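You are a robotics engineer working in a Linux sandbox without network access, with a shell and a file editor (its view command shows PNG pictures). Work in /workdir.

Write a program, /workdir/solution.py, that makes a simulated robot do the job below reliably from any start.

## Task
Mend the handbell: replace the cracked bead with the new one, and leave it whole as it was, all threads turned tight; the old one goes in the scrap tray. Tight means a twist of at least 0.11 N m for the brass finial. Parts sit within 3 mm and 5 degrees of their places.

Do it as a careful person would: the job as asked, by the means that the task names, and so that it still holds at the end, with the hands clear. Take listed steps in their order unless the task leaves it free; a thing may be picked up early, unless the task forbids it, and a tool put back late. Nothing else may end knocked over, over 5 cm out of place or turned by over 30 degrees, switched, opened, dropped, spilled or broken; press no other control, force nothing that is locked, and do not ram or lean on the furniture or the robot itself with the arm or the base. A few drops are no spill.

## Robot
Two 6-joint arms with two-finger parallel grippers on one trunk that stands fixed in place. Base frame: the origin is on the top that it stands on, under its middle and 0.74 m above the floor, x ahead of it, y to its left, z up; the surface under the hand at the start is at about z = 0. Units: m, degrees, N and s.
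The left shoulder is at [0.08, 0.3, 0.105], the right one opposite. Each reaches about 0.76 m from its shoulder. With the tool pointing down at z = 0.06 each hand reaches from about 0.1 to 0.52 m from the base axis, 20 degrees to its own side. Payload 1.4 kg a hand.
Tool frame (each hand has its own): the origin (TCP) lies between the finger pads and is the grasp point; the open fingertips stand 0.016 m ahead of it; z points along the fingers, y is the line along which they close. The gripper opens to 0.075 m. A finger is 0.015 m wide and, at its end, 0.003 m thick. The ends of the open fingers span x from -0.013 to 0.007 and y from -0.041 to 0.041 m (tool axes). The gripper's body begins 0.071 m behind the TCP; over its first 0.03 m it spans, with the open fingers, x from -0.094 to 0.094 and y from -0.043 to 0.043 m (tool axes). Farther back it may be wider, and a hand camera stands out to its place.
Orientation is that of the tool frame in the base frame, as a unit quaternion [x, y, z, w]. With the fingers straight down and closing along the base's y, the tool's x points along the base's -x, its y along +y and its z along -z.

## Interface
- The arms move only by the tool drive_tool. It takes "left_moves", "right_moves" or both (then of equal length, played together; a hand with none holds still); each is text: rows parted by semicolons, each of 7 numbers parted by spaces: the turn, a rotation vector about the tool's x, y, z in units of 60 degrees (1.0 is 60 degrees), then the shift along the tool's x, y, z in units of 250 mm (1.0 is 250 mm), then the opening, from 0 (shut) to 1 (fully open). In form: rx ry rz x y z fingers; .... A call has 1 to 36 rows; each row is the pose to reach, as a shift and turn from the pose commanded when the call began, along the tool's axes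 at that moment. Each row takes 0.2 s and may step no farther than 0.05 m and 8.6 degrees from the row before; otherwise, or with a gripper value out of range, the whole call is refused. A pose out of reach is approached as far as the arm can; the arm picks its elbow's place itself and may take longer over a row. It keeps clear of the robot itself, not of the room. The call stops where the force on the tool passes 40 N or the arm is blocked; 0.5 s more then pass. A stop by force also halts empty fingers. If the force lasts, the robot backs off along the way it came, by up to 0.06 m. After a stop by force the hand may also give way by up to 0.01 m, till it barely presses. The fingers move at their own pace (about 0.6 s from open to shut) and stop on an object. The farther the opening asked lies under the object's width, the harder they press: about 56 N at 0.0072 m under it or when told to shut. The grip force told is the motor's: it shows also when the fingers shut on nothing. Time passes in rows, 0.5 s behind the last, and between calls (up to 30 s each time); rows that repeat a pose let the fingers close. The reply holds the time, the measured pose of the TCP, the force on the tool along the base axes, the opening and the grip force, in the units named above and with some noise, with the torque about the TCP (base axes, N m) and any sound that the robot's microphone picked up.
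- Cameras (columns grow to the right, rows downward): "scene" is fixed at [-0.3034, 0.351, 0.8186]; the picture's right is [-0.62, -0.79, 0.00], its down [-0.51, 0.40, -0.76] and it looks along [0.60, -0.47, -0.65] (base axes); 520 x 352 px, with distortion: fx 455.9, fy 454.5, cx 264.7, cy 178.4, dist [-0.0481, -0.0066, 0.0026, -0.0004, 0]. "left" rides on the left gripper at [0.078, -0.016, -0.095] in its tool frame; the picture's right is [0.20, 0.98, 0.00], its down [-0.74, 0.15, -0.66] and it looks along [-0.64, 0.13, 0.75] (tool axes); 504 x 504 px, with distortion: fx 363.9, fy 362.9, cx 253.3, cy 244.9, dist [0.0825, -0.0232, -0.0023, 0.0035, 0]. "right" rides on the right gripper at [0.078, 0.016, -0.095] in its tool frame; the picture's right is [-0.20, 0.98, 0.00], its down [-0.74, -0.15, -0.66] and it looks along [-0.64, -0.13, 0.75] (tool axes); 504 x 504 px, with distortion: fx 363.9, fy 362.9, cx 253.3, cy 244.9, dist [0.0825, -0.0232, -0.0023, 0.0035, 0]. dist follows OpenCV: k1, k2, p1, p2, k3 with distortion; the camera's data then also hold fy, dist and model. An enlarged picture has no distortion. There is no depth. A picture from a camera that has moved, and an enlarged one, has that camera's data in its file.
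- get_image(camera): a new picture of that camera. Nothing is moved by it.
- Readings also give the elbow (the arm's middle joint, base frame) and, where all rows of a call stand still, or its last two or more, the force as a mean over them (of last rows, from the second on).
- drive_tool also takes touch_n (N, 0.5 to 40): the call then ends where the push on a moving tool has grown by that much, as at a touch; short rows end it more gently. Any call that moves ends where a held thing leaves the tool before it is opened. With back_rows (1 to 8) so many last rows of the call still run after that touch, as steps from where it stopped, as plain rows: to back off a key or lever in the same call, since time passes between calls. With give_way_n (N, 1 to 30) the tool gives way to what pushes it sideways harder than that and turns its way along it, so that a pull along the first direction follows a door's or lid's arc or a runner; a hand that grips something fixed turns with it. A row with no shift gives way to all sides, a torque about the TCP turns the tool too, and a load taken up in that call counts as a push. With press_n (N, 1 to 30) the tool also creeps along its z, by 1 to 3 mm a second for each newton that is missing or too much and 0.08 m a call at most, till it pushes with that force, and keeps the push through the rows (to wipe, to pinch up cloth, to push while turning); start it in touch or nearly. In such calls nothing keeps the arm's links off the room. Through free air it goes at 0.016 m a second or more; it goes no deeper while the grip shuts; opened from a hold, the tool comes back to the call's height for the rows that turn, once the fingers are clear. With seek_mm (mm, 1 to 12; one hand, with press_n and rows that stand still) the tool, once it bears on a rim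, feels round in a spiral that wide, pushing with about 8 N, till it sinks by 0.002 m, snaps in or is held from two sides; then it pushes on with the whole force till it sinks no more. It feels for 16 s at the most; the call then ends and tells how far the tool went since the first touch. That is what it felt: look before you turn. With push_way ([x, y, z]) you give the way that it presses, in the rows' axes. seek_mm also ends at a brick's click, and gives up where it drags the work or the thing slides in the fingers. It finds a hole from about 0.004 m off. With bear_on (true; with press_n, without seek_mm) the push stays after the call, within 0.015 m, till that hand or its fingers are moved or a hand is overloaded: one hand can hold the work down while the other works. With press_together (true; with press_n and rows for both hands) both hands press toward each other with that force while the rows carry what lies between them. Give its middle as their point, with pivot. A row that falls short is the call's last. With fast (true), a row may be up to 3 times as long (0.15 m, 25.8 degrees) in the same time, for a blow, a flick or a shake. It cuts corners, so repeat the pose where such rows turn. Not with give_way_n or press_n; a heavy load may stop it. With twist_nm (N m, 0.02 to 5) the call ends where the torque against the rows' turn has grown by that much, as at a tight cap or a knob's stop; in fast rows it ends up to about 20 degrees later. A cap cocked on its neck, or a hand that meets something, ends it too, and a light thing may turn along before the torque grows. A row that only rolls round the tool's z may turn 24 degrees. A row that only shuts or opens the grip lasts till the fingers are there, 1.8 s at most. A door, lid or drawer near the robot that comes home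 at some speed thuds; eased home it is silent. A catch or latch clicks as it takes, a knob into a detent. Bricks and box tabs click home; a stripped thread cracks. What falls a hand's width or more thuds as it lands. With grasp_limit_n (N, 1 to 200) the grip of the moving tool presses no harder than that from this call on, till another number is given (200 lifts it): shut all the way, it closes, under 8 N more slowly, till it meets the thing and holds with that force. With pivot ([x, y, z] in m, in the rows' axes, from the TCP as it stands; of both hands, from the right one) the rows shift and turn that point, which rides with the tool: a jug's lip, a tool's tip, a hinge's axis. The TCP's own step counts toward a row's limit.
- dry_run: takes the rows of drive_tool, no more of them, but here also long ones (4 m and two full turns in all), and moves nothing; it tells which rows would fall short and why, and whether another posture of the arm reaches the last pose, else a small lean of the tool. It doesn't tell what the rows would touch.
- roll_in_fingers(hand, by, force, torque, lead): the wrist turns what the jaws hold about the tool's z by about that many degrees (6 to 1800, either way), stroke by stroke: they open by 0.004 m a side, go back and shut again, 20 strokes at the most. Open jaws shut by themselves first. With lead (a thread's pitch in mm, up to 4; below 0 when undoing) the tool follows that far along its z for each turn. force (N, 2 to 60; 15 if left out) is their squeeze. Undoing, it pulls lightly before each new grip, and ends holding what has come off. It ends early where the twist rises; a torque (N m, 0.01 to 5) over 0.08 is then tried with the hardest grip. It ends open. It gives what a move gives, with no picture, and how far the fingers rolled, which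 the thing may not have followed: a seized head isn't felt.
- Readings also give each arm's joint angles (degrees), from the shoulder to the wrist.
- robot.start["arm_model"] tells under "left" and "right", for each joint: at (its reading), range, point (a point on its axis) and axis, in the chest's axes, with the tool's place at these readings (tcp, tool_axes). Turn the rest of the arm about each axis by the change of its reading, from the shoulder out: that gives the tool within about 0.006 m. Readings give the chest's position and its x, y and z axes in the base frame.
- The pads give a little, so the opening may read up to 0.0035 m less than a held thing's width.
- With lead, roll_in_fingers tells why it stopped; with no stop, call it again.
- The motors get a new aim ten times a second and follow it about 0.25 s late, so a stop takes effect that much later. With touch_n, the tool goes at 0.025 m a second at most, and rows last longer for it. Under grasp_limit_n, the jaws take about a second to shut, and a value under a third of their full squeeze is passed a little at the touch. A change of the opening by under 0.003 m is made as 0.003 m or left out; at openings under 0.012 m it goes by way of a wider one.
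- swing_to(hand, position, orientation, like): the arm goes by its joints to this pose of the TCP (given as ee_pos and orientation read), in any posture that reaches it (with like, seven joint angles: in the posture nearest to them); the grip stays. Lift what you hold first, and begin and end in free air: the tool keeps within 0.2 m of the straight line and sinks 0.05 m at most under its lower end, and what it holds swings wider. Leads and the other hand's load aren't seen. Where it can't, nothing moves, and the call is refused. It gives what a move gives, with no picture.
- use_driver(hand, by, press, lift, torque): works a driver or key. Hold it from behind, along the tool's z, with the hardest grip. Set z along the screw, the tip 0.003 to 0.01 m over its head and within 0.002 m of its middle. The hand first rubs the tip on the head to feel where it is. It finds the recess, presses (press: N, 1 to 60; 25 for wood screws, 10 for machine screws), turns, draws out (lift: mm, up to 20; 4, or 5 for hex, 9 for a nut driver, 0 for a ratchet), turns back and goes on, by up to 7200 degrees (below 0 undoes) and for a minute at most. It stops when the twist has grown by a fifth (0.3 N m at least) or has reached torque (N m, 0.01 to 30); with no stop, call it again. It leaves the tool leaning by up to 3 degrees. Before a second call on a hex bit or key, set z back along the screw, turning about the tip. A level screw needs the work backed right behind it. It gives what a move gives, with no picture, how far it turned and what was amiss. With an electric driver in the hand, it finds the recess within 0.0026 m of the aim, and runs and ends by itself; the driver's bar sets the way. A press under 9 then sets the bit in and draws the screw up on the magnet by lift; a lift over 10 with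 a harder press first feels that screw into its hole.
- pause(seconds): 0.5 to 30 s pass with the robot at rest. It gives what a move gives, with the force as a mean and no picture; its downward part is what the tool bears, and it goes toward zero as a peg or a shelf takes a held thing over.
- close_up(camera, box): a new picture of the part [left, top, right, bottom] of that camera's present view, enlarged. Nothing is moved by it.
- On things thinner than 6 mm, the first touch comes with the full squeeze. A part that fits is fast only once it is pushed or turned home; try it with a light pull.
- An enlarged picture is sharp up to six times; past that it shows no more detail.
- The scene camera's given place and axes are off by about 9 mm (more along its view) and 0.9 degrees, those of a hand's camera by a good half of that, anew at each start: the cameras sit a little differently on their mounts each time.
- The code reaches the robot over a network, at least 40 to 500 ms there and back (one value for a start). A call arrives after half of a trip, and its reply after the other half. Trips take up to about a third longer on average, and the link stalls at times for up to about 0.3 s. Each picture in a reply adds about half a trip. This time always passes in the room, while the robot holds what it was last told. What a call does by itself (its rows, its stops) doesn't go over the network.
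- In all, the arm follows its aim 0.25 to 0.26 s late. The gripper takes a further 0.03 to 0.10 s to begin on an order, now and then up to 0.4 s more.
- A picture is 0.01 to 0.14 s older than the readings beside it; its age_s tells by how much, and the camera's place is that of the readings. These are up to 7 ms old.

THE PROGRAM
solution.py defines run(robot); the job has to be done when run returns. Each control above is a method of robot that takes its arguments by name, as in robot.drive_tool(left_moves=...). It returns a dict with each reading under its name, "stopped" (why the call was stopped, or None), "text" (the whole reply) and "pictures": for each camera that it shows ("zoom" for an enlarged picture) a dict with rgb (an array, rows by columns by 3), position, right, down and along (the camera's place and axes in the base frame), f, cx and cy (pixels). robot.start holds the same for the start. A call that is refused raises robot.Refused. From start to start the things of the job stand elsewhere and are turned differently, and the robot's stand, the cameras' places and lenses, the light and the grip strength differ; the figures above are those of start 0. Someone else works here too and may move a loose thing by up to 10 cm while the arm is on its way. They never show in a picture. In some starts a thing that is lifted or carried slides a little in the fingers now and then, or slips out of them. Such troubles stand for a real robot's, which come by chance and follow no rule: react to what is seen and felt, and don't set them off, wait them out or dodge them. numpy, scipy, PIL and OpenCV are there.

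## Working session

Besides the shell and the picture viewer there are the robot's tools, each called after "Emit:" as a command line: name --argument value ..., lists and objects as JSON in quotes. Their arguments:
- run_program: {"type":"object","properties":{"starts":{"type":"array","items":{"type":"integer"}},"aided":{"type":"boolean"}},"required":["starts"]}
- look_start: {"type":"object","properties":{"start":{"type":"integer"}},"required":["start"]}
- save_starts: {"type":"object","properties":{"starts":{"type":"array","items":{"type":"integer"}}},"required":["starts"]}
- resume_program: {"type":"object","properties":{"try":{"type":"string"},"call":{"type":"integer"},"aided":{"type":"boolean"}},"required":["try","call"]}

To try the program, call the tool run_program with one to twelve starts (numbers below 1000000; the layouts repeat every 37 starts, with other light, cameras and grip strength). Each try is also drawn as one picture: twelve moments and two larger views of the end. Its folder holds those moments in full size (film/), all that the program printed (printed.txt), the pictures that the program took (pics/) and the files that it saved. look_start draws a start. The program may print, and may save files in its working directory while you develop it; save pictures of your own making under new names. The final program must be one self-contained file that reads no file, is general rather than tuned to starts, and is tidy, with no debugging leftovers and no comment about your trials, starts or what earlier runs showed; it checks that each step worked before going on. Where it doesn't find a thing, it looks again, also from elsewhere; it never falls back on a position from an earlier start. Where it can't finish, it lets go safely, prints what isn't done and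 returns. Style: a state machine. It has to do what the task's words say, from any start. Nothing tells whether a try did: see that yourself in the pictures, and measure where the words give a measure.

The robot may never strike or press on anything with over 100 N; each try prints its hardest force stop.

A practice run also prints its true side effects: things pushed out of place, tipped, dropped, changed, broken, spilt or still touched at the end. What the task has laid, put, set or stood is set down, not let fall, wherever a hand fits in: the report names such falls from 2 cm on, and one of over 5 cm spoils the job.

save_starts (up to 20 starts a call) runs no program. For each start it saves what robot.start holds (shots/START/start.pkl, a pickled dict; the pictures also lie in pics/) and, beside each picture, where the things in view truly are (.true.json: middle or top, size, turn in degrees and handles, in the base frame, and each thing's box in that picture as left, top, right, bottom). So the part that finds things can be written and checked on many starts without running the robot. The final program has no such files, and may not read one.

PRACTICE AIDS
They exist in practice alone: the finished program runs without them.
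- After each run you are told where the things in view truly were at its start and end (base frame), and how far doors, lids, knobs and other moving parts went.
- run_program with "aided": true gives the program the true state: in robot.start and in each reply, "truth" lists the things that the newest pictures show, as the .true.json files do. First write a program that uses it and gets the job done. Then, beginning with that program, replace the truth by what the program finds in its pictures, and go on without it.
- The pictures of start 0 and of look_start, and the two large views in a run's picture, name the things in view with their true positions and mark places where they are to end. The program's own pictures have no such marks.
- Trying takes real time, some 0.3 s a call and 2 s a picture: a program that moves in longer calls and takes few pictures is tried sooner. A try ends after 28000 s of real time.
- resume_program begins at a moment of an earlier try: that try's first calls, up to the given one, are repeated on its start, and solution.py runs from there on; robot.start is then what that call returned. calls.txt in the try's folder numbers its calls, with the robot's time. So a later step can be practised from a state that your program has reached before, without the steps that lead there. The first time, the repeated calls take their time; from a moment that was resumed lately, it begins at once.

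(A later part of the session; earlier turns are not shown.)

```bash
cd /workdir && cat src/c_arm.py src/d_room.py
```

```text
# ---------------------------------------------------------------- the arms

class Trouble(Exception):
    """A step did not work."""


FULL_OPENING = 0.075
FRICTION_LAG = np.array([0.07, 0.1, 0.1, 0.43, 0.42, 0.45]) * DEG
FINGER_POINT = np.array([0.006, 0.0012, 0.0155])
GIVE = 0.5 * MM  # per newton

# What the readings miss: six joint offsets, three sags per N m, the camera's shift and its turn.
USUAL_ERRORS = np.r_[np.zeros(6), np.array([0.1, 0.3, 0.6]) * DEG, np.zeros(6)]
ERROR_RANGE = np.r_[np.array([1.2, 1.5, 2, 3, 2, 3, 0.15, 0.25, 0.5]) * DEG, [7 * MM] * 3, [0.45 * DEG] * 3]


def between(start, end, step, angle):
    """Poses along the straight way from one pose to another, without the first."""
    spin = turn_vector(end[1] @ start[1].T)
    count = int(np.ceil(max(norm(end[0] - start[0]) / step, norm(spin) / angle, 1)))
    return [(start[0] + (end[0] - start[0]) * k, turn(spin * k) @ start[1]) for k in np.arange(1, count + 1) / count]


class Arm:
    """One arm with its camera. It learns from pictures what its readings miss, and takes true poses."""

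    def __init__(self, robot, hand):
        self.robot, self.hand = robot, hand
        self.chain = Chain(robot.start, hand)
        self.base, self.side = self.chain.base, 1 if hand == "left" else -1
        self.errors = USUAL_ERRORS.copy()
        self.fingertips, self.sightings = [], []
        self.read(robot.start)
        picture = robot.start["pictures"][hand]
        position, axes = camera_pose(picture)
        p, R = self.reading
        self.mount = R.T @ (position - p), R.T @ axes
        self.lens = picture["f"], np.array([picture["cx"], picture["cy"]]), picture["rgb"].shape[0]
        self.cast = colour_cast(picture)
        self.aim, self.aim_known = self.reading, False
        self.lag, self.opening = np.zeros(6), FULL_OPENING

    # Readings and true poses

    def read(self, reply):
        def value(name):
            return np.array(reply[f"{self.hand}_{name}"])

        self.reading = value("ee_pos"), Rotation.from_quat(value("orientation")).as_matrix()
        self.joints = self.chain.inverse(*self.reading, np.radians(value("joint angles"))[Chain.JOINTS])[0]
        self.width, self.force, self.torque = float(value("grip_width")), value("ft_force"), value("wrist_torque")

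    def offsets(self, q):
        return self.errors[:6] + np.r_[0, self.errors[6:9] * self.chain.weight_torques(q)[1:4], 0, 0]

    @property
    def true_joints(self):
        return self.joints + self.offsets(self.joints)

    @property
    def pose(self):
        return self.chain.forward(self.true_joints)[:2]

    def camera(self, joints):
        p, R = self.chain.forward(joints + self.offsets(joints))[:2]
        return p + R @ (self.mount[0] + self.errors[9:12]), R @ turn(self.errors[12:]) @ self.mount[1]

    def solve(self, p, R, q=None, margin=2 * DEG):
        """The true joint angles for a pose, or None if it is out of reach."""
        if q is None:
            q = self.chain.home.copy()
            q[0] = bearing(p - self.base)
        q, met = self.chain.inverse(p, R, q)
        read = q - self.errors[:6]
        return q if met and (read > self.chain.limits[:, 0] + margin).all() and (read < self.chain.limits[:, 1] - margin).all() else None

    def reaches(self, poses):
        q = None
        for pose in poses:
            q = self.solve(*pose, q, 0.5 * DEG)
            if q is None:
                return False
        return True

    # Moving

    def rows(self, poses, openings):
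        """The rows that lead through true poses, with the pose aimed at last and the lag allowed for."""
        q, lag, rows = self.true_joints, self.lag, []
        for (p, R), opening in zip(poses, openings):
            wanted = self.chain.inverse(p, R, q)[0]
            lag, q = np.clip(lag + 6 * (wanted - q), -FRICTION_LAG, FRICTION_LAG), wanted
            aim = self.chain.forward(q - self.offsets(q - self.offsets(q)) + lag)[:2]
            numbers = [*turn_vector(self.aim[1].T @ aim[1]) / (60 * DEG), *self.aim[1].T @ (aim[0] - self.aim[0]) / 0.25,
                       min(opening / FULL_OPENING, 1)]
            rows.append(" ".join(f"{number:.5f}" for number in numbers))
        return ";".join(rows), aim, lag

    def can_follow(self, poses):
        poses = poses[::-1][::len(poses) // 36 + 1][::-1]
        rows = self.rows(poses, [max(self.opening, self.width)] * len(poses))[0]
        return "every row is in reach" in self.robot.dry_run(**{self.hand + "_moves": rows})

    def drive(self, poses, opening=None, free=True, **options):
        """Leads the tool through poses; returns why it stopped early, or None. Free: nothing is touched."""
        openings = np.broadcast_to(self.opening if opening is None else opening, len(poses))
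        for first in range(0, len(poses), 36):
            part = slice(first, first + 36)
            rows, self.aim, self.lag = self.rows(poses[part], openings[part])
            reply = self.robot.drive_tool(**{self.hand + "_moves": rows}, **options)
            self.read(reply)
            self.opening = openings[part][-1]
            if reply["stopped"]:
                self.aim, self.aim_known = self.reading, False
                return reply["stopped"]
        if free:
            (p, R), (at, axes) = poses[-1], self.pose
            trust = 0.35 if self.aim_known else 1.0
            if norm(at - p) < 0.02:
                self.aim = self.aim[0] + trust * (at - p), turn(trust * turn_vector(axes @ R.T)) @ self.aim[1]
                self.aim_known = True
        return None

    def follow(self, poses, opening=None, free=True):
        """Follows poses to their end; returns how far the tool ends from the last."""
        stopped = self.drive(poses + poses[-1:], opening, free)
        if stopped:
            raise Trouble(f"the {self.hand} arm was stopped ({stopped})")
        return self.pose[0] - poses[-1][0]

    def go(self, p, R, opening=None, step=0.02, free=True):
        return self.follow(between(self.pose, (p, R), step, 6 * DEG), opening, free)

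    def press_and_turn(self, force, centre, angle, **options):
        """Presses down and turns the tool about the upright through a centre; returns the turn and any stop."""
        p, R = self.pose
        count = int(np.ceil(abs(angle) / (7.5 * DEG)))
        turns = [turn(UP * angle * max(k, 0) / max(count, 1)) for k in range(-2, count + 1)]
        stopped = self.drive([(centre + spin @ (p - centre), spin @ R) for spin in turns], free=False,
                             press_n=force, push_way=(-UP @ self.aim[1]).tolist(), **options)
        self.aim, self.aim_known = (flat(self.aim[0]) + (self.reading[0][2] - GIVE * force) * UP, self.aim[1]), False
        return turn_vector(self.pose[1] @ R.T)[2], stopped

    def settle(self, p, R, within, opening=None, step=0.02):
        """Goes to a pose in free air and corrects until it is that close."""
        for _ in range(5):
            if norm(self.go(p, R, opening, step)) < within:
                break

    def fingers(self, opening, rows=3, **options):
        """Moves the fingers alone."""
        self.opening = opening
        row = f"0 0 0 0 0 0 {min(opening / FULL_OPENING, 1):.4f}"
        self.read(self.robot.drive_tool(**{self.hand + "_moves": ";".join([row] * rows)}, **options))

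    # Looking

    def look(self, points=None):
        """A picture from the hand, enlarged to the points if any are given."""
        if points is None:
            picture = self.robot.get_image(camera=self.hand)["pictures"][self.hand]
        else:
            f, centre, size = self.lens
            position, axes = self.camera(self.joints)
            d = (points - position) @ axes
            pixels = np.clip(centre + f * d[:, :2] / np.maximum(d[:, 2:], 0.01), 0, size)
            half = int(np.clip(np.ptp(pixels, axis=0).max() / 2, size / 10, size / 2))
            x, y = np.clip((pixels.min(0) + pixels.max(0)) / 2, half, size - half).astype(int).tolist()
            reply = self.robot.close_up(camera=self.hand, box=[x - half, y - half, x + half, y + half])
            picture = reply["pictures"]["zoom"]
        view = View(picture, self.cast)
        R = view.R @ self.mount[1].T
        view.joints = self.chain.inverse(view.pos - R @ self.mount[0], R, self.joints)[0]
        return self.place(view)

    def place(self, view):
        view.pos, view.R = self.camera(view.joints)
        return view

    # Learning

    def note_fingertips(self, view):
        """Keeps the directions in which a picture shows the points of the open fingers."""
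        p, R = self.chain.forward(view.joints + self.offsets(view.joints))[:2]
        points = [FINGER_POINT * [1, side, 1] + [0, side * self.width / 2, 0] for side in (-1, 1)]
        pixels = [find_fingertip(view, p + R @ point, R[:, 1]) for point in points]
        if all(pixel is not None for pixel in pixels):
            rays = view.ray(np.array(pixels)) @ R
            lengths, miss = np.linalg.lstsq(np.c_[-rays[0], rays[1]], points[1] - points[0], rcond=None)[:2]
            if miss[0] < (1.5 * MM) ** 2:
                self.fingertips.append((points, (np.array(pixels) - view.centre) / view.f))

    def note_bell(self, sighting, stand):
        """Keeps a sighting of the bell; those with the same stand saw it in the same place."""
        view = sighting.view
        covariance = sighting.covariance + spread(view.pos, sighting.foot, 0.6 * MM, 0.15 * DEG)
        self.sightings.append((view.joints, view.R.T @ (sighting.foot - view.pos), view.R.T @ sighting.axis,
                               np.linalg.inv(np.linalg.cholesky(covariance)), stand))

    def fingertip_misses(self, errors):
        points, slopes = (np.median(column, axis=0) for column in zip(*self.fingertips))
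        d = (points - self.mount[0] - errors[9:12]) @ turn(errors[12:]) @ self.mount[1]
        return (d[:, :2] - slopes * d[:, 2:]).ravel() / (0.15 * MM)

    def learn(self, rounds=3):
        """Fits the errors so that the bell is always seen upright on the table; returns its last place."""
        stands = sorted({sighting[-1] for sighting in self.sightings})
        places, size = {}, len(self.errors)
        for _ in range(rounds):
            blocks = [np.c_[np.diag(1 / ERROR_RANGE), np.zeros((size, 2 * len(stands))), (self.errors - USUAL_ERRORS) / ERROR_RANGE]]
            if self.fingertips:
                misses = self.fingertip_misses(self.errors)
                J = np.array([(self.fingertip_misses(self.errors + 1e-6 * e) - misses) / 1e-6 for e in np.eye(size)]).T
                blocks.append(np.c_[J, np.zeros((4, 2 * len(stands))), misses])
            for joints, foot, axis, whiten, stand in self.sightings:
                position, axes = self.camera(joints)
                foot, axis = position + axes @ foot, axes @ axis
                _, R, points, hinges = self.chain.forward(joints + self.offsets(joints))
                by_joint = np.c_[np.cross(hinges, foot - points), np.cross(hinges, axis)[:, :2]]
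                J = np.zeros((size + 2 * len(stands), 5))
                J[:6], J[6:9] = by_joint, by_joint[1:4] * self.chain.weight_torques(joints)[1:4, None]
                J[9:12, :3], J[12:15] = R.T, np.c_[np.cross(R.T, foot - position), np.cross(R.T, axis)[:, :2]]
                J[size + 2 * stands.index(stand):][:2, :2] = -np.eye(2)
                block = whiten @ np.c_[J.T, np.r_[foot - places.setdefault(stand, flat(foot)), axis[:2]]]
                blocks.append(block / (1 + (norm(block[:, -1]) / 6) ** 2) ** 0.25)
            system = np.vstack(blocks)
            change = -np.linalg.lstsq(system[:, :-1], system[:, -1], rcond=None)[0]
            self.errors = self.errors + change[:size]
            for stand, shift in zip(stands, change[size:].reshape(-1, 2)):
                places[stand] = places[stand] + flat(shift)
        return places[stands[-1]] if stands else None


# ---------------------------------------------------------------- the room

PITCH = 20 * DEG
TRAVEL_HEIGHT = 0.215
HOVER = 0.035
ROOM_ENOUGH = 12 * MM
LEAFLET_FOOT, LEAFLET_HEIGHT, LEAFLET_LEAN = 0.33, 0.27, 20 * DEG


def finger_section(z):
    """The back edge and the thickness of a finger at a place along the tool."""
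    return np.interp(-z, [-0.016, 0.035, 0.063], [-0.005, -0.045, -0.094]), np.interp(-z, [-0.016, 0.07], [0.004, 0.025])


def hull(width):
    """Spheres (x, y, z, radius) in the tool's frame that cover the gripper."""
    spheres = []
    for z in np.arange(0.014, -0.07, -0.007):
        back, thickness = finger_section(z)
        for x in np.linspace(back + thickness / 2, 0.006 - thickness / 2, 2 + int(-back / 0.012)):
            spheres += [(x, side * (width + thickness) / 2, z, thickness / 2) for side in (-1, 1)]
    spheres += [(x, y, -0.083, 0.012) for x in np.linspace(-0.084, -0.002, 7) for y in np.linspace(-0.033, 0.033, 6)]
    spheres += [(x, y, -0.107, 0.02) for x in np.linspace(0.015, 0.083, 4) for y in (-0.017, 0.017)]
    spheres += [(-0.044, 0, z, 0.036) for z in (-0.11, -0.14, -0.17, -0.2)] + [(-0.105, 0, -0.16, 0.036)]
    return np.array(spheres)


def clearance(poses, spheres, columns, farthest):
    """For each pose, the gap between the spheres and upright columns (x, y, radius, top) or the leaflet.

    The leaflet stands ahead of the work, behind the farthest thing that is to be reached.
    """
    points = np.array([p + spheres[:, :3] @ R.T for p, R in poses])
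    behind = (max(LEAFLET_FOOT, farthest + 0.045) - points[..., 0]) * np.cos(LEAFLET_LEAN) + points[..., 2] * np.sin(LEAFLET_LEAN)
    gaps = np.maximum(behind, points[..., 2] - LEAFLET_HEIGHT)
    for x, y, radius, top in columns:
        aside, above = np.hypot(points[..., 0] - x, points[..., 1] - y) - radius, points[..., 2] - top
        gaps = np.minimum(gaps, np.where((aside > 0) & (above > 0), np.hypot(aside, above), np.maximum(aside, above)))
    return (gaps - spheres[:, 3]).min(1)


def facing(arm, point, yaw=0.0, pitch=PITCH):
    """The attitude that leans away from the arm's base toward a point."""
    return attitude(bearing(point - arm.base) + yaw, pitch)


def post(arm, azimuth, radius=0.19):
    """A pose above everything on the table."""
    return arm.base + radius * heading(azimuth) + (TRAVEL_HEIGHT + 0.01) * UP, attitude(azimuth, PITCH)


def swing(arm, start, end):
    """Poses from one pose to another that come no nearer to the arm's base than those two."""
    least = min(norm(flat(p) - arm.base) for p, _ in (start, end))
    return [(p + max(least / norm(flat(p) - arm.base) - 1, 0) * (flat(p) - arm.base), R)
            for p, R in between(start, end, 0.025, 6 * DEG)]


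def climb(arm, pose, level):
    """The stops on the way from a pose up to a level, where the tool takes its usual attitude if it must."""
    p, R = pose
    top = flat(p) + max(p[2], level) * UP
    if arm.solve(top, R) is not None:
        return [pose, (top, R)]
    middle = flat(p) + max(p[2], 0.13) * UP, R
    return [pose, middle, post(arm, bearing(p - arm.base), np.clip(norm(flat(p) - arm.base), 0.17, 0.36))]


def routes(arm, goal):
    """Ways to a goal that the joints allow, from the lowest to the highest."""
    start = arm.pose
    for level in (0.0, 0.09, 0.14, TRAVEL_HEIGHT):
        stops = climb(arm, start, level) + climb(arm, goal, level)[::-1]
        poses = [pose for a, b in zip(stops, stops[1:]) if norm(a[0] - b[0]) + norm(a[1] - b[1]) > 1e-6
                 for pose in swing(arm, a, b)] + [goal]
        if arm.reaches(poses):
            yield poses


def finger_mask(view, arm):
    """Where the fingers are in a picture of their hand."""
    p, R = arm.pose
    mask = np.zeros(view.grey.shape, "u1")
    for side in (-1, 1):
        corners = []
        for z in (0.017, -0.04):
            back, thickness = finger_section(z)
            corners += [(x, side * (arm.width / 2 + y), z) for x in (back, 0.007) for y in (0, thickness)]
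        pixels = np.clip(view.pixel(p + np.array(corners) @ R.T), -9000, 9000)
        cv2.fillConvexPoly(mask, cv2.convexHull(pixels.astype("i4")), 1)
    return mask
```

```bash
cd /workdir && cat src/e_job.py
```

```text
# ---------------------------------------------------------------- the job

THREAD_PITCH = 0.8 * MM
GRIP_FORCE, TURNING_GRIP = 25, 40
PRESS, FIRM_PRESS = 10, 15
TIGHT = 0.22  # N m

# Yaw and pitch in degrees, and how far back from the bell and how high the tool stands, in mm.
CALIBRATION_VIEWS = [(0, 15, 60, 210), (45, 15, 50, 210), (70, 15, 110, 110), (75, 10, 30, 200), (25, 28, 100, 235),
                     (-25, 5, 60, 170), (-70, 15, 110, 110), (-75, 10, 30, 200), (-45, 15, 50, 210), (0, 20, 20, 200)]


class Part:
    """A loose part. It is gripped at a height above its foot, some way ahead of the tool's origin."""

    def __init__(self, name, outline, colour, ahead):
        self.name, self.outline, self.colour, self.ahead = name, outline, colour, ahead * MM
        self.height, self.width = outline[-1, 1], 2 * outline[:, 0].max()
        self.place = None

    def shape(self, height=0.0):
        return self.outline + [0, height], self.colour

    def grasp(self, foot, R):
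        return foot + self.height / 2 * UP - self.ahead * R[:, 2], R


def box(foot, radius, low, high):
    return foot + np.array([(x, y, z) for x in (-radius, radius) for y in (-radius, radius) for z in (low, high)])


def prior(across_table, height):
    return np.diag([across_table, across_table, height]) ** 2


# How far a guess may be off, as a covariance of its place and a spread of its tilt.
ON_TABLE, ANYHOW = (prior(0.03, 0.7 * MM), 0.15 * DEG), (prior(0.03, 0.03), 5 * DEG)


class Job:
    """The state machine. Each state does one step and returns the next state, or None to have it chosen."""

    def __init__(self, robot):
        self.robot = robot
        self.arms = [Arm(robot, "right"), Arm(robot, "left")]
        self.cast, self.scene_error = colour_cast(robot.start["pictures"]["scene"]), np.zeros(3)
        self.cracked, self.new = Part("cracked bead", BALL, "purple", 9), Part("new bead", BALL, "purple", 9)
        self.finial = Part("finial", KNOB, "gold", 7)
        upper = [Part("lower silver bead", FLUTED, "silver", 12.5), Part("green bead", BARREL, "green", 7),
                 Part("orange bead", FACETED, "orange", 11), Part("upper silver bead", FLUTED, "silver", 12.5), self.finial]
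        self.stack, self.wanted = [self.cracked] + upper, [self.new] + upper
        self.bell = self.tray = self.held = self.grip = None
        self.clutter = []
        self.rise, self.undone = 0.0, 0.0
        self.scrapped, self.tight = False, False

    # What is where

    def seat(self, count=None):
        """The height at which a part sits on so many others."""
        return SHOULDER + sum(part.height for part in self.stack[:count])

    def bell_shapes(self):
        return [(BODY, "gold"), (ROD, "gold")] + [part.shape(self.seat(k) + self.rise * (part is self.finial))
                                                  for k, part in enumerate(self.stack)]

    def columns(self, without=None):
        """What stands on the table, as upright columns (x, y, radius, top)."""
        columns = [(*place[:2], 0.02, 0.03) for place in self.clutter]
        columns += [(*part.place[:2], part.width / 2, part.height)
                    for part in self.wanted + [self.cracked] if part.place is not None and part is not without]
        if self.bell is not None:
            columns += [(*self.bell[:2], np.interp(z, BODY[1:-1, 1], BODY[1:-1, 0]), z + 0.004) for z in np.arange(0, 0.06, 0.004)]
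            columns += [(*self.bell[:2], 0.003, TIP), (*self.bell[:2], 0.0135, self.seat() + self.rise)]
        if self.tray is not None and without is not self.tray:
            columns.append((*self.tray[:2], 0.066, 0.024))
        return columns

    def carrying(self, foot, R):
        """The pose, turned about like R, that stands the held part upright with its foot at a point."""
        R = turn(np.cross(R @ self.grip[1], UP)) @ R
        return foot - R @ self.grip[0], R

    def held_pose(self):
        p, R = self.arm.pose
        return p + R @ self.grip[0], R @ self.grip[1]

    def hold(self, part, foot, axis):
        p, R = self.arm.pose
        self.held, self.grip = part, (R.T @ (foot - p) * [1, 0, 1], unit(R.T @ axis))

    # Moving

    def travel(self, p, R, opening=None):
        """Takes the lowest way to a pose that leaves room round the hand and what it holds."""
        arm, ways = self.arm, []
        spheres = hull(arm.width if opening is None else max(opening, arm.width))
        if self.held:
            spheres = np.vstack([spheres, [*self.grip[0] + self.held.height / 2 * self.grip[1], self.held.width / 2]])
        for poses in routes(arm, (p, R)):
            gaps = clearance([arm.pose] + poses, spheres, self.columns(), max(p[0], arm.pose[0][0]))
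            ways.append((min(gaps.min() + MM - min(ROOM_ENOUGH, gaps[0], gaps[-1]), 0), poses))
        for lack, poses in sorted(ways, key=lambda way: -way[0]):
            if lack > -ROOM_ENOUGH * 0.7 and arm.can_follow(poses):
                return arm.follow(poses, opening)
        raise Trouble(f"the {arm.hand} arm finds no free way")

    def has_room(self, pose):
        return (self.arm.solve(*pose) is not None
                and clearance([pose], hull(self.arm.width), self.columns(), self.bell[0] + 0.02)[0] > ROOM_ENOUGH
                and self.arm.can_follow([pose]))

    def rest(self):
        self.travel(*post(self.arm, self.arm.side * 20 * DEG))

    def stand_off(self, point, yaw=0.0):
        """Goes to where the hand's camera looks at a point from above all things."""
        out = point - self.arm.base
        p, R = post(self.arm, bearing(out), np.clip(norm(flat(out)) - 0.1, 0.15, 0.34))
        self.travel(p, turn(yaw * UP) @ R)

    # Looking

    def scene(self):
        view = View(self.robot.get_image(camera="scene")["pictures"]["scene"], self.cast)
        view.pos = view.pos - self.scene_error
        return view

    def surveys(self):
        """Pictures of the table, from one place after another."""
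        yield self.scene()
        for azimuth in (10, 45, 80, -25):
            self.travel(*post(self.arm, -self.arm.side * azimuth * DEG))
            yield self.arm.look()
            yield self.scene()

    def sight(self, shapes, place, extent, trust=ON_TABLE):
        """The best sighting of upright shapes within some way of a place, or None."""
        view = self.arm.look()
        for foot, _ in candidates(view, shapes, place, extent, 0.3):
            sighting = fit(view, shapes, foot, UP, *trust, 6 * MM, finger_mask(view, self.arm))
            if sighting and sighting.share > 0.5:
                return sighting
        return None

    def sight_bell(self, trust=ON_TABLE, reach=4 * MM, lifted=0.0):
        foot = self.bell + lifted * UP
        view = self.arm.look(np.vstack([box(foot, 0.04, 0, 0.02), box(foot, 0.016, TIP, max(self.seat(), TIP) + 0.01)]))
        sighting = fit(view, self.bell_shapes(), foot, UP, *trust, reach, finger_mask(view, self.arm))
        return sighting if sighting and sighting.share > 0.45 and sighting.matched > 30 else None

    def see_bell(self):
        """Brings the bell's place up to date."""
        self.bell = flat(self.bell)
        sighting = self.sight_bell() or self.sight(self.bell_shapes(), self.bell, 0.12)
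        if sighting is None:
            self.bell = None
            raise Trouble("the bell is not where it was")
        self.bell = sighting.foot

    def see_part(self, part, extent=0.05):
        """Brings the place of a part on the table up to date."""
        view = self.arm.look(box(part.place, 0.025, 0, part.height))
        sighting = fit(view, [part.shape()], flat(part.place), UP, *ON_TABLE, 4 * MM, finger_mask(view, self.arm))
        if sighting is None or sighting.share < 0.4:
            sighting = self.sight([part.shape()], part.place, extent)
        if sighting is None:
            part.place = None
            raise Trouble(f"the {part.name} is not where it was")
        part.place = sighting.foot

    def see_held(self):
        """Brings up to date how the held part sits in the fingers."""
        part, (foot, axis) = self.held, self.held_pose()
        if abs(self.arm.width - part.width) > 6 * MM:
            self.held = None
            raise Trouble(f"the {part.name} is not in the fingers")
        view = self.arm.look(box(foot, 0.016, -0.004, part.height))
        sighting = fit(view, [part.shape()], foot, axis, prior(0.7 * MM, 1.5 * MM), 1.5 * DEG, 4 * MM, finger_mask(view, self.arm))
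        if sighting and sighting.share > 0.35:
            self.hold(part, sighting.foot, sighting.axis)

    # Steps that several states share

    def close_on(self, part, locate, R, force=GRIP_FORCE):
        """Centres the open fingers on a part, whose foot locate looks for, and grips it."""
        for _ in range(4):
            foot = locate()
            p, R = part.grasp(foot, R)
            if norm(p - self.arm.pose[0]) < 0.8 * MM or norm(self.arm.go(p, R)) < 0.8 * MM:
                break
        self.arm.fingers(0.0, grasp_limit_n=force)
        if abs(self.arm.width - part.width) > 4 * MM:
            self.arm.fingers(part.width + 0.018)
            raise Trouble(f"the fingers missed the {part.name}")
        self.hold(part, foot, UP)

    def top_foot(self):
        self.see_bell()
        return self.bell + (self.seat(-1) + self.rise) * UP

    def let_go(self, lift):
        p, R = self.arm.pose
        poses = [(p, R)] * 5 + between((p, R), (p + lift * UP, R), 0.015, 1)
        opening, self.held = self.held.width + 0.014, None
        self.arm.follow(poses, [0.0] + [opening] * len(poses))

    def stroke_range(self):
        """The yaws between which the hand can turn the finial."""
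        ends = []
        for way in (-1, 1):
            for yaw in way * np.arange(80, -31, -10) * DEG:
                foot = self.bell + (TIP + 0.002) * UP
                pose = self.finial.grasp(foot, facing(self.arm, foot, yaw + way * 4 * DEG))
                if self.arm.solve(*pose) is not None and self.arm.can_follow([pose]):
                    break
            ends.append(yaw)
        return ends

    def grip_finial(self, yaw):
        """Brings the open fingers round the finial at a yaw and grips it."""
        arm, foot = self.arm, self.bell + (self.seat(-1) + self.rise) * UP
        now = arm.pose
        goal = self.finial.grasp(foot, facing(arm, foot, yaw))
        if norm(now[0] - goal[0]) > 0.015:
            self.travel(goal[0] + 0.04 * UP, facing(arm, foot), 0.045)
            self.see_bell()
            foot = self.bell + (self.seat(-1) + self.rise) * UP
            arm.go(*self.finial.grasp(foot, facing(arm, foot)))
        begin = turn_vector(arm.pose[1] @ facing(arm, foot).T)[2]
        yaws = np.linspace(begin, yaw, 3 + int(abs(yaw - begin) / (7.5 * DEG)))
        poses = [arm.pose] * 3 + [self.finial.grasp(foot, facing(arm, foot, k)) for k in yaws]
        self.held = None
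        arm.follow(poses, [arm.opening] + [0.045] * len(poses))
        self.close_on(self.finial, self.top_foot, facing(arm, foot, yaw), TURNING_GRIP)

    # States

    def retract(self):
        for self.arm in self.arms:
            p, R = self.arm.pose
            self.arm.go(flat(p) + (TRAVEL_HEIGHT + 0.01) * UP, facing(self.arm, p))
            self.rest()

    def find_bell(self):
        for view in self.surveys():
            for lead, _ in candidates(view, self.bell_shapes(), [0.27, 0.0], 0.45, 0.35)[:2]:
                nearer = min(self.arms, key=lambda arm: norm(lead - arm.base) + 0.03 * arm.side)
                if nearer is not self.arm:
                    self.rest()
                    self.arm = nearer
                self.stand_off(lead)
                self.arm.note_fingertips(self.arm.look())
                self.arm.learn()
                sighting = self.sight(self.bell_shapes(), lead, 0.1, ANYHOW)
                if sighting:
                    self.arm.note_bell(sighting, len(self.arm.sightings))
                    self.bell = self.arm.learn()
                    return self.calibrate
        raise Trouble("the bell is nowhere to be seen")

    def calibrate(self):
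        """Looks at the bell from several sides, to learn where the hand and its camera truly are."""
        arm, stand = self.arm, self.arm.sightings[-1][-1]
        for yaw, pitch, back, height in CALIBRATION_VIEWS:
            R = facing(arm, self.bell, yaw * DEG, pitch * DEG)
            poses = [(self.bell + MM * (height * UP + share * back * unit(flat(R[:, 0]))), R) for share in (1, 0.7, 0.4)]
            pose = next((pose for pose in poses if self.has_room(pose)), None)
            if pose is None:
                continue
            self.travel(*pose)
            sighting = self.sight_bell(ANYHOW, 8 * MM) or self.sight(self.bell_shapes(), self.bell, 0.12, ANYHOW)
            if sighting:
                stand += norm(flat(sighting.foot - self.bell)) > 0.025
                arm.note_bell(sighting, stand)
                arm.note_fingertips(arm.look(box(arm.pose[0] + 0.012 * R[:, 2], 0.035, 0, 0)))
                self.bell = arm.learn()
        if len(arm.sightings) < 4:
            self.bell = None
            raise Trouble("the bell cannot be seen well")

    def survey(self):
        """Finds the tray and the new bead."""
        self.rest()
        view = self.scene()
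        for lead, _ in candidates(view, self.bell_shapes(), self.bell, 0.06, 0.35)[:1]:
            self.scene_error = self.scene_error + lead - flat(self.bell)
        self.find_tray()
        self.find_part(self.new)

    def find_tray(self):
        for view in self.surveys():
            lead = tray_middle(view)
            if lead is not None:
                self.stand_off(lead)
                seen = tray_middle(self.arm.look())
                self.tray = lead if seen is None else seen
                return
        raise Trouble("the tray is nowhere to be seen")

    def find_part(self, part):
        for view in self.surveys():
            for lead, _ in candidates(view, [part.shape()], [0.27, 0.0], 0.4, 0.45):
                rays = unit(np.array([lead + 0.012 * UP, self.bell + 0.074 * UP]) - view.pos)
                if self.stack and norm(rays[0] - rays[1]) * norm(self.bell - view.pos) < 0.022:
                    continue
                if lead[0] > 0.28:
                    self.stand_off(lead)
                    sighting = self.sight([part.shape()], lead, 0.03)
                    if sighting is None:
                        continue
                    lead = sighting.foot
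                part.place = flat(lead)
                return
        raise Trouble(f"the {part.name} is nowhere to be seen")

    def unscrew(self):
        low, high = self.stroke_range()
        while self.undone < 12:
            self.grip_finial(low)
            foot = self.held_pose()[0]
            turned, _ = self.arm.press_and_turn(PRESS, foot, high - low)
            self.undone += turned / (2 * np.pi)
            self.rise = min(self.undone, 6) * THREAD_PITCH
            if self.undone > 5.7 and self.comes_off():
                self.stack.pop()
                self.rise = 0.0
                self.arm.go(*self.carrying(self.bell + (TIP + 0.015) * UP, facing(self.arm, self.bell, high / 2)))
                return None
        raise Trouble("the finial does not come off")

    def comes_off(self):
        """Lifts the finial a little and sees whether the bell stays behind."""
        p, R = self.arm.pose
        self.arm.go(p + 0.011 * UP, R, step=0.004, free=False)
        self.stack.pop()
        sighting = self.sight_bell((prior(2 * MM, 8 * MM), DEG), 6 * MM, 4 * MM)
        self.stack.append(self.finial)
        if sighting and sighting.foot[2] - self.bell[2] < 3.5 * MM:
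            return True
        self.arm.go(p + MM * UP, R, step=0.004, free=False)
        return False

    def take_off(self):
        arm, part = self.arm, self.stack[-1]
        R = facing(arm, self.bell)
        self.travel(*part.grasp(self.bell + (TIP + 0.015) * UP, R), part.width + 0.018)
        arm.go(*part.grasp(self.top_foot(), R))
        self.close_on(part, self.top_foot, R)
        self.see_held()
        p, R = arm.pose
        arm.go(p + (TIP + 0.015 - self.seat(-1)) * UP, R, step=0.01)
        self.stack.pop()

    def free_spots(self):
        """Places on the table where the hand has room to stand a part and to take it again."""
        arm, spots = self.arm, []
        columns = np.array(self.columns())
        for radius in np.arange(0.21, 0.35, 0.015):
            for azimuth in np.arange(-1.5, 1.5, 0.015 / radius):
                spot = arm.base + radius * heading(azimuth)
                gap = (np.linalg.norm(columns[:, :2] - spot[:2], axis=1) - columns[:, 2]).min()
                if 0.11 < spot[0] < LEAFLET_FOOT - 0.045 and abs(spot[1]) < 0.43 and gap > 0.03 and norm(spot - self.bell) > 0.09:
                    crowding = max(0.042 - gap, 0) + (max(0.08 - norm(spot - self.new.place), 0) if self.new.place is not None else 0)
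                    spots.append((norm(spot - self.bell) + 10 * crowding, spot))
        for _, spot in sorted(spots, key=lambda item: item[0]):
            poses = [self.finial.grasp(spot + height * UP, facing(arm, spot)) for height in (HOVER, -0.012)]
            if clearance(poses, hull(0.045), columns, 0).min() > ROOM_ENOUGH and arm.can_follow(poses):
                yield spot

    def park(self):
        arm, part = self.arm, self.held
        spot = next(self.free_spots(), None)
        if spot is None:
            raise Trouble(f"there is no room for the {part.name}")
        R = facing(arm, spot)
        self.travel(*self.carrying(spot + HOVER * UP, R))
        self.see_held()
        arm.go(*self.carrying(spot + 0.004 * UP, R), step=0.015)
        arm.go(*self.carrying(spot - MM * UP, R), step=0.002, free=False)
        part.place = self.held_pose()[0]
        self.let_go(HOVER)
        self.see_part(part)

    def scrap(self):
        arm = self.arm
        self.stand_off(self.tray)
        seen = tray_middle(arm.look())
        self.tray = self.tray if seen is None else seen
        middle = self.grip[0] + self.cracked.height / 2 * self.grip[1]
        for pitch in (20, 30, 40, 50, 10, 0):
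            R = facing(arm, self.tray, 0, pitch * DEG)
            above, below = [(self.tray + height * UP - R @ middle, R) for height in (0.06, 0.0165)]
            if arm.reaches([above, below]) and arm.can_follow([above, below]):
                break
        self.travel(*above)
        self.see_held()
        arm.go(*below, step=0.008, free=False)
        self.let_go(0.05)
        self.scrapped = True

    def grasps(self, part):
        """Attitudes in which the hand can take a part off the table, the best first."""
        arm, options = self.arm, []
        columns, spheres = self.columns(part), hull(part.width + 0.016)
        tangent = np.cross(unit(flat(part.place) - arm.base), UP)
        for yaw in np.arange(-90, 91, 15):
            for pitch in (20, 10, 0, 30, 40, -10):
                for lean in (0, -12, 12):
                    R = turn(lean * DEG * tangent) @ facing(arm, part.place, yaw * DEG, pitch * DEG)
                    poses = [part.grasp(part.place + height * UP, R) for height in (HOVER, 0)]
                    gap = clearance(poses, spheres, columns, part.place[0]).min()
                    cost = max(ROOM_ENOUGH - gap, 0) / (2 * MM) + abs(yaw) / 90 + abs(pitch - 20) / 8 + abs(lean) / 5
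                    options.append((cost, gap, poses))
        for _, gap, poses in sorted(options, key=lambda option: option[0]):
            if gap > MM and arm.reaches(poses) and arm.can_follow(poses):
                yield poses[0][1]

    def fetch(self):
        arm, part = self.arm, self.wanted[len(self.stack)]
        if part.place is None:
            self.find_part(part)
        R = next(self.grasps(part), None)
        if R is None:
            raise Trouble(f"the {part.name} is out of reach")
        self.travel(*part.grasp(part.place + HOVER * UP, R), part.width + 0.016)
        before = part.place
        self.see_part(part)
        if norm(part.place - before) > 0.008:
            return self.fetch

        def locate():
            self.see_part(part)
            return part.place

        arm.go(*part.grasp(part.place + HOVER / 2 * UP, R))
        arm.go(*part.grasp(part.place, R), step=0.01)
        self.close_on(part, locate, R, TURNING_GRIP if part is self.finial else GRIP_FORCE)
        part.place = None
        arm.go(arm.pose[0] + HOVER * UP, R, step=0.012)
        self.see_held()
        return self.thread if norm(np.cross(self.grip[1], attitude(0, PITCH)[2])) < 5 * DEG else self.park

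    def thread(self):
        arm, part = self.arm, self.held
        R = facing(arm, self.bell)
        self.travel(*self.carrying(self.bell + (TIP + 0.016) * UP, R))
        outward = unit(flat(self.bell) - arm.base)
        for miss in (0, 2.2, -2.2, 4.4, -4.4):
            self.see_held()
            self.see_bell()
            tip = self.bell + TIP * UP + miss * MM * outward
            arm.settle(*self.carrying(tip + 0.004 * UP, R), 0.5 * MM, step=0.006)
            depth = 0.003 if part is self.finial else 0.007
            if arm.go(*self.carrying(tip - depth * UP, R), step=0.003, free=False)[2] < depth / 2:
                break
            arm.go(*self.carrying(tip + 0.012 * UP, R), step=0.006)
        else:
            raise Trouble(f"the {part.name} does not go on the rod")
        if part is self.finial:
            self.stack.append(part)
            self.rise = 5 * MM
            return self.tighten
        arm.go(*self.carrying(tip + (self.seat() + MM - TIP) * UP, R), step=0.008, free=False)
        self.stack.append(part)
        self.let_go(TIP + 0.015 - self.seat(-1))

    def tighten(self):
        low, high = self.stroke_range()
        done = -self.arm.press_and_turn(PRESS, self.held_pose()[0], low)[0]
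        while done < 2 * np.pi * 9:
            self.rise = max(5 * MM - done / (2 * np.pi) * THREAD_PITCH, 0)
            self.grip_finial(high)
            turned, stopped = self.arm.press_and_turn(FIRM_PRESS, self.held_pose()[0], low - high, twist_nm=TIGHT)
            done -= turned
            if stopped:
                self.tight = True
                self.let_go(0.04)
                return None
        raise Trouble("the finial does not get tight")

    def choose(self):
        """The state that comes next, by how things stand."""
        if self.bell is None:
            return self.find_bell
        if self.tray is None:
            return self.survey
        if self.cracked in self.stack and self.stack[-1] is self.finial:
            return self.unscrew
        if self.held is self.cracked:
            return self.scrap
        if self.held:
            return self.park
        if self.cracked in self.stack:
            return self.take_off
        if self.stack != self.wanted:
            return self.fetch
        return None if self.tight else self.tighten

    def run(self, state):
        while state:
            state = state() or self.choose()
        self.rest()


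def run(robot):
    job = Job(robot)
    job.run(job.retract)
```

```bash
cd /workdir && cat mk.py dev.py lib.py u4.py lay.py
```

```text
import sys,glob
a=dict(x.split('=') for x in sys.argv[1:] if '=' in x)
s=''.join(open(f).read() for f in sorted(glob.glob('/workdir/src/*.py')))
if 'final' not in sys.argv:
    r=a.get('resume','')
    if r:
        d,n=r.split(':'); r=glob.glob(f'/workdir/runs/{d}*/ck_{int(n):04d}_*')[0]; print(r)
    s+=f"\nRESUME={r!r}; UNTIL={a.get('until','')!r}; SAVE={a.get('save','1')}; EXTRA={a.get('extra','') and '/workdir/'+a['extra']!r}\n"
    s+="STATES='retract find_bell calibrate survey unscrew take_off park scrap fetch thread tighten inspect recover relay pick_up upright'.split()\n"+open('/workdir/dev.py').read()
open('/workdir/solution.py','w').write(s); compile(s,'s','exec')


# ======================= development hooks (never part of the final program)
import pickle, io, time, traceback, os
np.set_printoptions(precision=1, suppress=True, linewidth=200)
class Spy:
    def __init__(s, robot, n=0):
        s.r, s.start, s.n, s.truth, s.t, s.last = robot, robot.start, n, {}, 0, None
        s.Refused = robot.Refused; s.note(robot.start); s.pics = 0
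    def note(s, r):
        for t in r.get('truth') or []:
            n = t['name']
            if n == 'silver fluted bead' or n == 'leaflet':
                continue
            s.truth[n] = t
        if r.get('truth'): s.silver = [t for t in r['truth'] if t['name'] == 'silver fluted bead']
        s.t = r.get('time_s', s.t)
    def __getattr__(s, name):
        def call(**k):
            r = getattr(s.r, name)(**k); s.n += 1; s.note(r); s.last = r
            if name == 'drive_tool':
                h = 'left' if 'left_moves' in k else 'right'
                snd = [l for l in r['text'].split('\n') if 'sound' in l or 'hear' in l]
                o = {a: b for a, b in k.items() if 'moves' not in a and a != 'push_way'}
                L(f"  #{s.n} drive {h[0]} {k[h+'_moves'].count(';')+1} {o or ''} p{np.array(r[h+'_ee_pos'])*1000} w{r[h+'_grip_width']*1000:.1f} F{np.array(r[h+'_ft_force'])} Tz{r[h+'_wrist_torque'][2]:.2f} {r['stopped'] or ''} {snd or ''}")
            return r
        return call
LOG = None; SPY = None; JOB = None; FITS = []
def L(*a):
    print(*a, file=LOG); LOG.flush()
def tru(name):
    t = SPY.truth.get(name)
    return None if t is None else np.array(t.get('centre', t.get('top'))) * 1000
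NAMES = {'cracked bead': 'cracked bead', 'new bead': 'new bead', 'finial': 'brass finial', 'green bead': 'green barrel bead', 'orange bead': 'orange faceted bead'}
def true_part(part, near):
    ts = [SPY.truth.get(NAMES[part.name])] if part.name in NAMES else getattr(SPY, 'silver', [])
    ts = [t for t in ts if t]
    if not ts: return ''
    c = (near + part.height / 2 * UP); t = min(ts, key=lambda t: norm(t['centre'] - c))
    return f"err{(c - t['centre']) * 1000} tilt {t['tilt']} yaw {t['yaw']}"
_fit = fit
def fit(view, shapes, foot, axis, shift, tilt, reach, hidden):
    s = _fit(view, shapes, foot, axis, shift, tilt, reach, hidden)
    L(f"  #{SPY.n} fit {shapes[-1][1]}x{len(shapes)} ", None if s is None else f"d{(s.foot - foot) * 1000} axis{s.axis[:2] / DEG} n{s.matched} share {s.share:.2f}")
    if SAVE:
        im = np.clip(view.rgb[..., ::-1], 0, 255).astype('u1').copy()
        f, a = (foot, axis) if s is None else (s.foot, s.axis)
        for o, c in shapes:
            for u in view.pixel(contour(o, f, a, view.pos, 0.001)[0]):
                if view.holds(u): cv2.circle(im, (int(round(u[0])), int(round(u[1]))), 1, (0, 0, 255) if s is None else (0, 255, 0), -1)
        if hidden is not None: cv2.drawContours(im, cv2.findContours(hidden, cv2.RETR_LIST, cv2.CHAIN_APPROX_NONE)[0], -1, (255, 128, 0), 1)
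        cv2.imwrite(f'fit_{SPY.n:04d}.jpg', im); cv2.imwrite(f'raw_{SPY.n:04d}.png', np.clip(view.rgb[..., ::-1] * 0.85, 0, 255).astype('u1'))
        FITS.append(dict(args=(foot, axis, shift, tilt, reach), mask=cv2.imencode('.png', hidden)[1], hand=JOB.arm.hand, cast=JOB.arm.cast, file=SPY.n, n=SPY.n, joints=view.joints, f=view.f, centre=view.centre, pos=view.pos, R=view.R, shapes=shapes, foot=f, axis=a, ok=s is not None, truth=dict(SPY.truth), state=STATE, w=JOB.arm.width, pose=JOB.arm.pose, cov=None if s is None else s.covariance))
    return s
def after(name, f):
    g = getattr(Job, name)
    def w(self, *a, **k):
        r = g(self, *a, **k); f(self, r, *a); return r
    w.__name__ = name; setattr(Job, name, w)
def bell_note(j):
    t = SPY.truth.get('brass bell'); f = SPY.truth.get('brass finial')
    return f"{j.bell * 1000}" + (f" err{j.bell * 1000 + [0, 0, 77] - tru('brass bell')} tilt {t['tilt']} yaw {t['yaw']}" if t else '') + (f" finial z {f['centre'][2]} yaw {f['yaw']}" if f else '')
after('see_bell', lambda j, r, *a: L('   bell', bell_note(j)))
after('see_part', lambda j, r, p, *a: L('   part', p.name, p.place * 1000, true_part(p, p.place)))
after('see_held', lambda j, r, *a: L('   held', j.held.name, j.grip[0] * 1000, j.grip[1] / DEG, true_part(j.held, j.held_pose()[0])))
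after('calibrate', lambda j, r: L('   errors', j.arm.errors[:9] / DEG, j.arm.errors[9:12] * 1000, j.arm.errors[12:] / DEG, len(j.arm.sightings), len(j.arm.fingertips), bell_note(j)))
after('survey', lambda j, r: L('   tray', j.tray * 1000, tru('scrap tray'), 'bead', j.new.place * 1000, tru('new bead')))
class P(pickle.Pickler):
    def persistent_id(s, o):
        if o is SPY: return 'robot'
        if isinstance(o, type) and globals().get(o.__name__) is o and o.__name__ in ('Job', 'Arm', 'Chain', 'Part', 'View', 'Sighting'): return o.__name__
class U(pickle.Unpickler):
    def persistent_load(s, i): return SPY if i == 'robot' else globals()[i]
class Stop(BaseException): pass
STATE = ''; COUNT = {}
def staged(name):
    g = getattr(Job, name)
    def w(self, *a):
        global STATE
        if a: return g(self, *a)
        STATE = name; COUNT[name] = COUNT.get(name, 0) + 1
        with open(f'ck_{SPY.n:04d}_{name}.pkl', 'wb') as f: P(f).dump(self)
        L(f'== #{SPY.n} {name} t={SPY.t:.0f} held={self.held and self.held.name} stack={len(self.stack)}')
        if UNTIL in (name, f'{name}{COUNT[name]}'): raise Stop
        try: return g(self)
        except Trouble as t:
            L('!! trouble', t); print(f'#{SPY.n} {name}: {t}'); raise
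    w.__name__ = name; setattr(Job, name, w)
for _n in STATES:
    if hasattr(Job, _n): staged(_n)
def run(robot):
    global LOG, SPY, JOB
    LOG = open('log.txt', 'w'); t0 = time.process_time()
    SPY = Spy(robot, int(os.path.basename(RESUME)[3:7]) if RESUME else 0)
    JOB = U(open(RESUME, 'rb')).load() if RESUME else Job(SPY)
    for p in JOB.wanted + [JOB.cracked]:
        p.outline = {'purple': BALL, 'gold': KNOB, 'silver': FLUTED, 'green': BARREL, 'orange': FACETED}[p.colour]; p.width = 2 * p.outline[:, 0].max()
    try:
        if EXTRA: exec(open(EXTRA).read(), globals())
        else: JOB.run(getattr(JOB, os.path.basename(RESUME)[8:-4]) if RESUME else JOB.retract)
    except Stop: pass
    except Trouble: L(traceback.format_exc())
    except Exception: L(traceback.format_exc()); print(traceback.format_exc()[-500:])
    pickle.dump(FITS, open('fits.pkl', 'wb'))
    print(f'calls {SPY.n} t {SPY.t:.0f} cpu {time.process_time() - t0:.0f} last {STATE}')
import glob
exec(''.join(open(f).read() for f in sorted(glob.glob('/workdir/src/*.py'))))
import lib, pickle, sys, types, os
from lib import *
from u2 import load
def views(run):
    F=pickle.load(open(f'{run}/fits.pkl','rb'))
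    if F and 'mask' not in F[0]:
        F=load(run)
        for f in F: f['hidden']=finger_mask(f['view'],types.SimpleNamespace(pose=f['pose'],width=f['w']))
        return F
    for f in F:
        im=cv2.imread(f"{run}/raw_{f['n']:04d}.png")[...,::-1]/0.85-1
        v=View(dict(rgb=im,f=f['f'],cx=f['centre'][0],cy=f['centre'][1],position=f['pos'],right=f['R'][:,0],down=f['R'][:,1],along=f['R'][:,2]),np.ones(3))
        v.joints=f['joints']; f['view']=v; f['hidden']=cv2.imdecode(f['mask'],0)
    return F
def load_job(path):
    class U(pickle.Unpickler):
        def persistent_load(s,i): return None if i=='robot' else getattr(lib,i)
    return U(open(path,'rb')).load()
def kind(o,c):
    h=round((o[-1,1]-o[0,1])*1000)
    return {62:'BODY',92:'ROD',10:'FLUTED',25:'BARREL',15:'FACETED'}.get(h) or ('BALL' if c=='purple' else 'KNOB')
if __name__=='__main__':
  PR={k:getattr(lib,k).copy() for k in 'BODY ROD BALL FLUTED BARREL FACETED KNOB'.split()}
  sets=[]
  for runs,ck in [(['026_start3','024_start3'],'024_start3/ck_0300_fetch.pkl'),(['027_start1','024_start1'],'024_start1/ck_0257_fetch.pkl')]:
    arm=load_job('runs/'+ck).arm; V=[]
    for r in runs:
        for f in views('runs/'+r):
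            if not f['ok']: continue
            if r[:3]=='024':
                if f['state']=='calibrate': f['stand']='first'
                elif f['state']=='take_off' and len(f['shapes'])>1: f['stand']='s%d'%len(f['shapes'])
                else: continue
            f['kinds']=[(kind(o,c),0.0 if kind(o,c)=='ROD' else o[0,1],c) for o,c in f['shapes']]
            f['cam']=(f['R'].T@(f['foot']-f['pos']),f['R'].T@f['axis']); V.append(f)
    sets.append((arm,V,{}))
  idx={}
  for k,o in PR.items():
    for i in range(1,len(o)-1):
        m=len(o)-1-i if k in('BALL','FLUTED','BARREL','FACETED') else i
        idx[k,i]=idx.setdefault((k,min(i,m)),len(set(idx.values())))
  NP=len(set(idx.values()))+1
  for it in range(5):
    rows=[]; col=NP; stats={}
    for arm,V,places in sets:
        e0=col; col+=15; sc={}
        rows.append(({e0+i:np.eye(15)[i]/ERROR_RANGE for i in range(15)},-(arm.errors-USUAL_ERRORS)/ERROR_RANGE)); arm.col=e0; arm.sc=sc
        if arm.fingertips and 'free' not in sys.argv:
            m=arm.fingertip_misses(arm.errors); rows.append(({e0+i:(arm.fingertip_misses(arm.errors+1e-6*np.eye(15)[i])-m)/1e-6 for i in range(15)},-m))
        for f in V:
            v=arm.place(f['view']); shapes=[(PR[k]+[0,z],c) for k,z,c in f['kinds']]
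            foot,axis=v.pos+v.R@f['cam'][0],v.R@f['cam'][1]; f['col']=None
            if it==0:
                s=fit(v,shapes,foot,UP,prior(0.01,0.002),0.7*DEG,3*MM,f['hidden'])
                if s is None or s.share<0.5: f['bad']=1; continue
                foot,axis=s.foot,s.axis; f['cam']=(v.R.T@(foot-v.pos),v.R.T@axis)
            if f.get('bad'): continue
            if norm(flat(foot)-places.setdefault(f['stand'],flat(foot)))>0.012: f['stand']+='x'; places.setdefault(f['stand'],flat(foot))
            P,N,off,cl,outer=find_edges(v,shapes,foot,axis,0.5*MM,f['hidden'],False)
            P,N,off,outer=P[cl],N[cl],off[cl],outer[cl]; u=v.pixel(P); lean=across(axis); d=lambda m:((v.pixel(P+1e-5*m)-u)*N).sum(1)/1e-5
            scale=v.f/np.linalg.norm(P-v.pos,axis=1); fine=np.maximum(0.5,0.2*MM*scale); w=np.sqrt(0.1)/fine/(1+(off/fine/(1.5+3*(it<2)))**2)
            z=(P-foot)@axis; rad=P-foot-z[:,None]*axis; r=np.linalg.norm(rad,axis=1); dr=d(unit(rad))
            blk={col+i:d(np.eye(3)[i]+0*P)*w for i in range(3)}; blk.update({col+3+i:d(np.cross(np.cross(axis,lean[:,i]),P-foot))*w for i in range(2)})
            for j in range(len(P)):
                if not outer[j]: blk.setdefault(NP-1,np.zeros(len(P)))[j]=dr[j]*w[j]; continue
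                best=None
                for k,z0,c in f['kinds']:
                    o=PR[k][1:-1]+[0,z0]; a,e=o[:-1],np.diff(o,axis=0); t=np.clip(((np.array([r[j],z[j]])-a)*e).sum(1)/(e*e).sum(1),0,1); dd=np.linalg.norm(a+t[:,None]*e-[r[j],z[j]],axis=1); i=dd.argmin()
                    if best is None or dd[i]<best[0]: best=(dd[i],k,i+1,t[i])
                _,k,i,t=best; stats.setdefault(k,[]).append(off[j]/scale[j]*1000)
                for ii,tt in((i,1-t),(i+1,t)): blk.setdefault(idx[k,ii],np.zeros(len(P)))[j]+=tt*dr[j]*w[j]
            rows.append((blk,off*w))
            if f['stand'] not in sc: sc[f['stand']]=col+5; extra=2
            else: extra=0
            W=np.linalg.inv(np.linalg.cholesky(spread(v.pos,foot,0.6*MM,0.15*DEG)))
            _,R,points,hinges=arm.chain.forward(v.joints+arm.offsets(v.joints)); bj=np.c_[np.cross(hinges,foot-points),np.cross(hinges,axis)[:,:2]]
            J=np.zeros((15,5)); J[:6],J[6:9]=bj,bj[1:4]*arm.chain.weight_torques(v.joints)[1:4,None]; J[9:12,:3],J[12:]=R.T,np.c_[np.cross(R.T,foot-v.pos),np.cross(R.T,axis)[:,:2]]
            blk={e0+i:W@J[i] for i in range(15)}; blk.update({col+i:W[:,i] for i in range(5)}); blk.update({sc[f['stand']]+i:-W[:,i] for i in range(2)})
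            res=np.r_[foot-places[f['stand']],axis[:2]]; f['res']=res; rows.append((blk,-W@res)); f['col']=col; f['now']=(foot,axis,lean); col+=5+extra
    H=np.zeros((col,col)); g=np.zeros(col)
    for blk,b in rows:
        c=list(blk); A=np.array([blk[i] for i in c]).T; H[np.ix_(c,c)]+=A.T@A; g[c]+=A.T@b
    H[np.arange(NP),np.arange(NP)]+=(0.5*MM)**-2
    x=np.linalg.solve(H,g)
    for (k,i),c in idx.items(): PR[k][i,0]+=x[c]
    lib.HOLE+=x[NP-1]
    for arm,V,places in sets:
        for f in V:
            if f['col'] is None: continue
            v=f['view']; foot,axis,lean=f['now']; c=f['col']; f['cam']=(v.R.T@(foot+x[c:c+3]-v.pos),v.R.T@unit(axis+lean@x[c+3:c+5]))
        arm.errors=arm.errors+x[arm.col:arm.col+15]
        for s,c in arm.sc.items(): places[s]=places[s]+flat(x[c:c+2])
    print(it,{k:'%.2f±%.2f'%(np.median(v),1.48*np.median(np.abs(v))) for k,v in stats.items()})
  np.set_printoptions(precision=2,suppress=True,linewidth=200)
  for k,o in PR.items(): print(k,[tuple(float(round(x*1000,2)) for x in p) for p in o[1:-1]])
  print('HOLE',lib.HOLE)
  for arm,V,places in sets:
    res=np.array([f['res'] for f in V if f['col'] is not None]); print(len(res),len(V),'rms',res.std(0)*[1000,1000,1000,57,57],'errors',arm.errors[:9]/DEG,arm.errors[9:12]*1000,arm.errors[12:]/DEG,'first',places['first'],'tipmiss',arm.fingertip_misses(arm.errors)*0.15)
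import json,glob,numpy as np
def layout(s):
    T={}
    for c in ('scene','left','right'):
        d=json.load(open(f'/workdir/shots/{s}/pics/000_{c}.true.json'))
        for t in (d['things'] if isinstance(d,dict) else d):
            if t['name']=='leaflet' and t['centre'][1]>0.5: continue
            T.setdefault(t['name'],t)
    return T
if __name__=='__main__':
  for s in range(37):
    T=layout(s); g=lambda n:np.array(T[n].get('centre',T[n].get('top'))[:2]) if n in T else np.full(2,np.nan)
    b=g('brass bell') if 'brass bell' in T else g('brass finial'); n=g('new bead'); t=g('scrap tray') if 'scrap tray' in T else g('scrap'); l=g('leaflet'); y=np.radians(T.get('leaflet',{'yaw':0})['yaw']); nn=np.array([-np.sin(y),np.cos(y)])
    R=np.array([0.06,-0.3]); L=R*[1,-1]; d=lambda a,b:np.linalg.norm(a-b); az=lambda a:np.degrees(np.arctan2(*(a-R)[::-1]))
    print('%2d bell %5.2f %5.2f R %.2f az %3.0f L %.2f | bead %5.2f %5.2f R %.2f az %3.0f L %.2f tobell %.3f | tray %5.2f %5.2f R %.2f L %.2f tobell %.2f | foot: bell %.2f bead %.2f tray %.2f'%(s,*b,d(b,R),az(b),d(b,L),*n,d(n,R),az(n),d(n,L),d(n,b),*t,d(t,R),d(t,L),d(t,b),*[(l-x)@nn-0.096 for x in (b,n,t)]))
```

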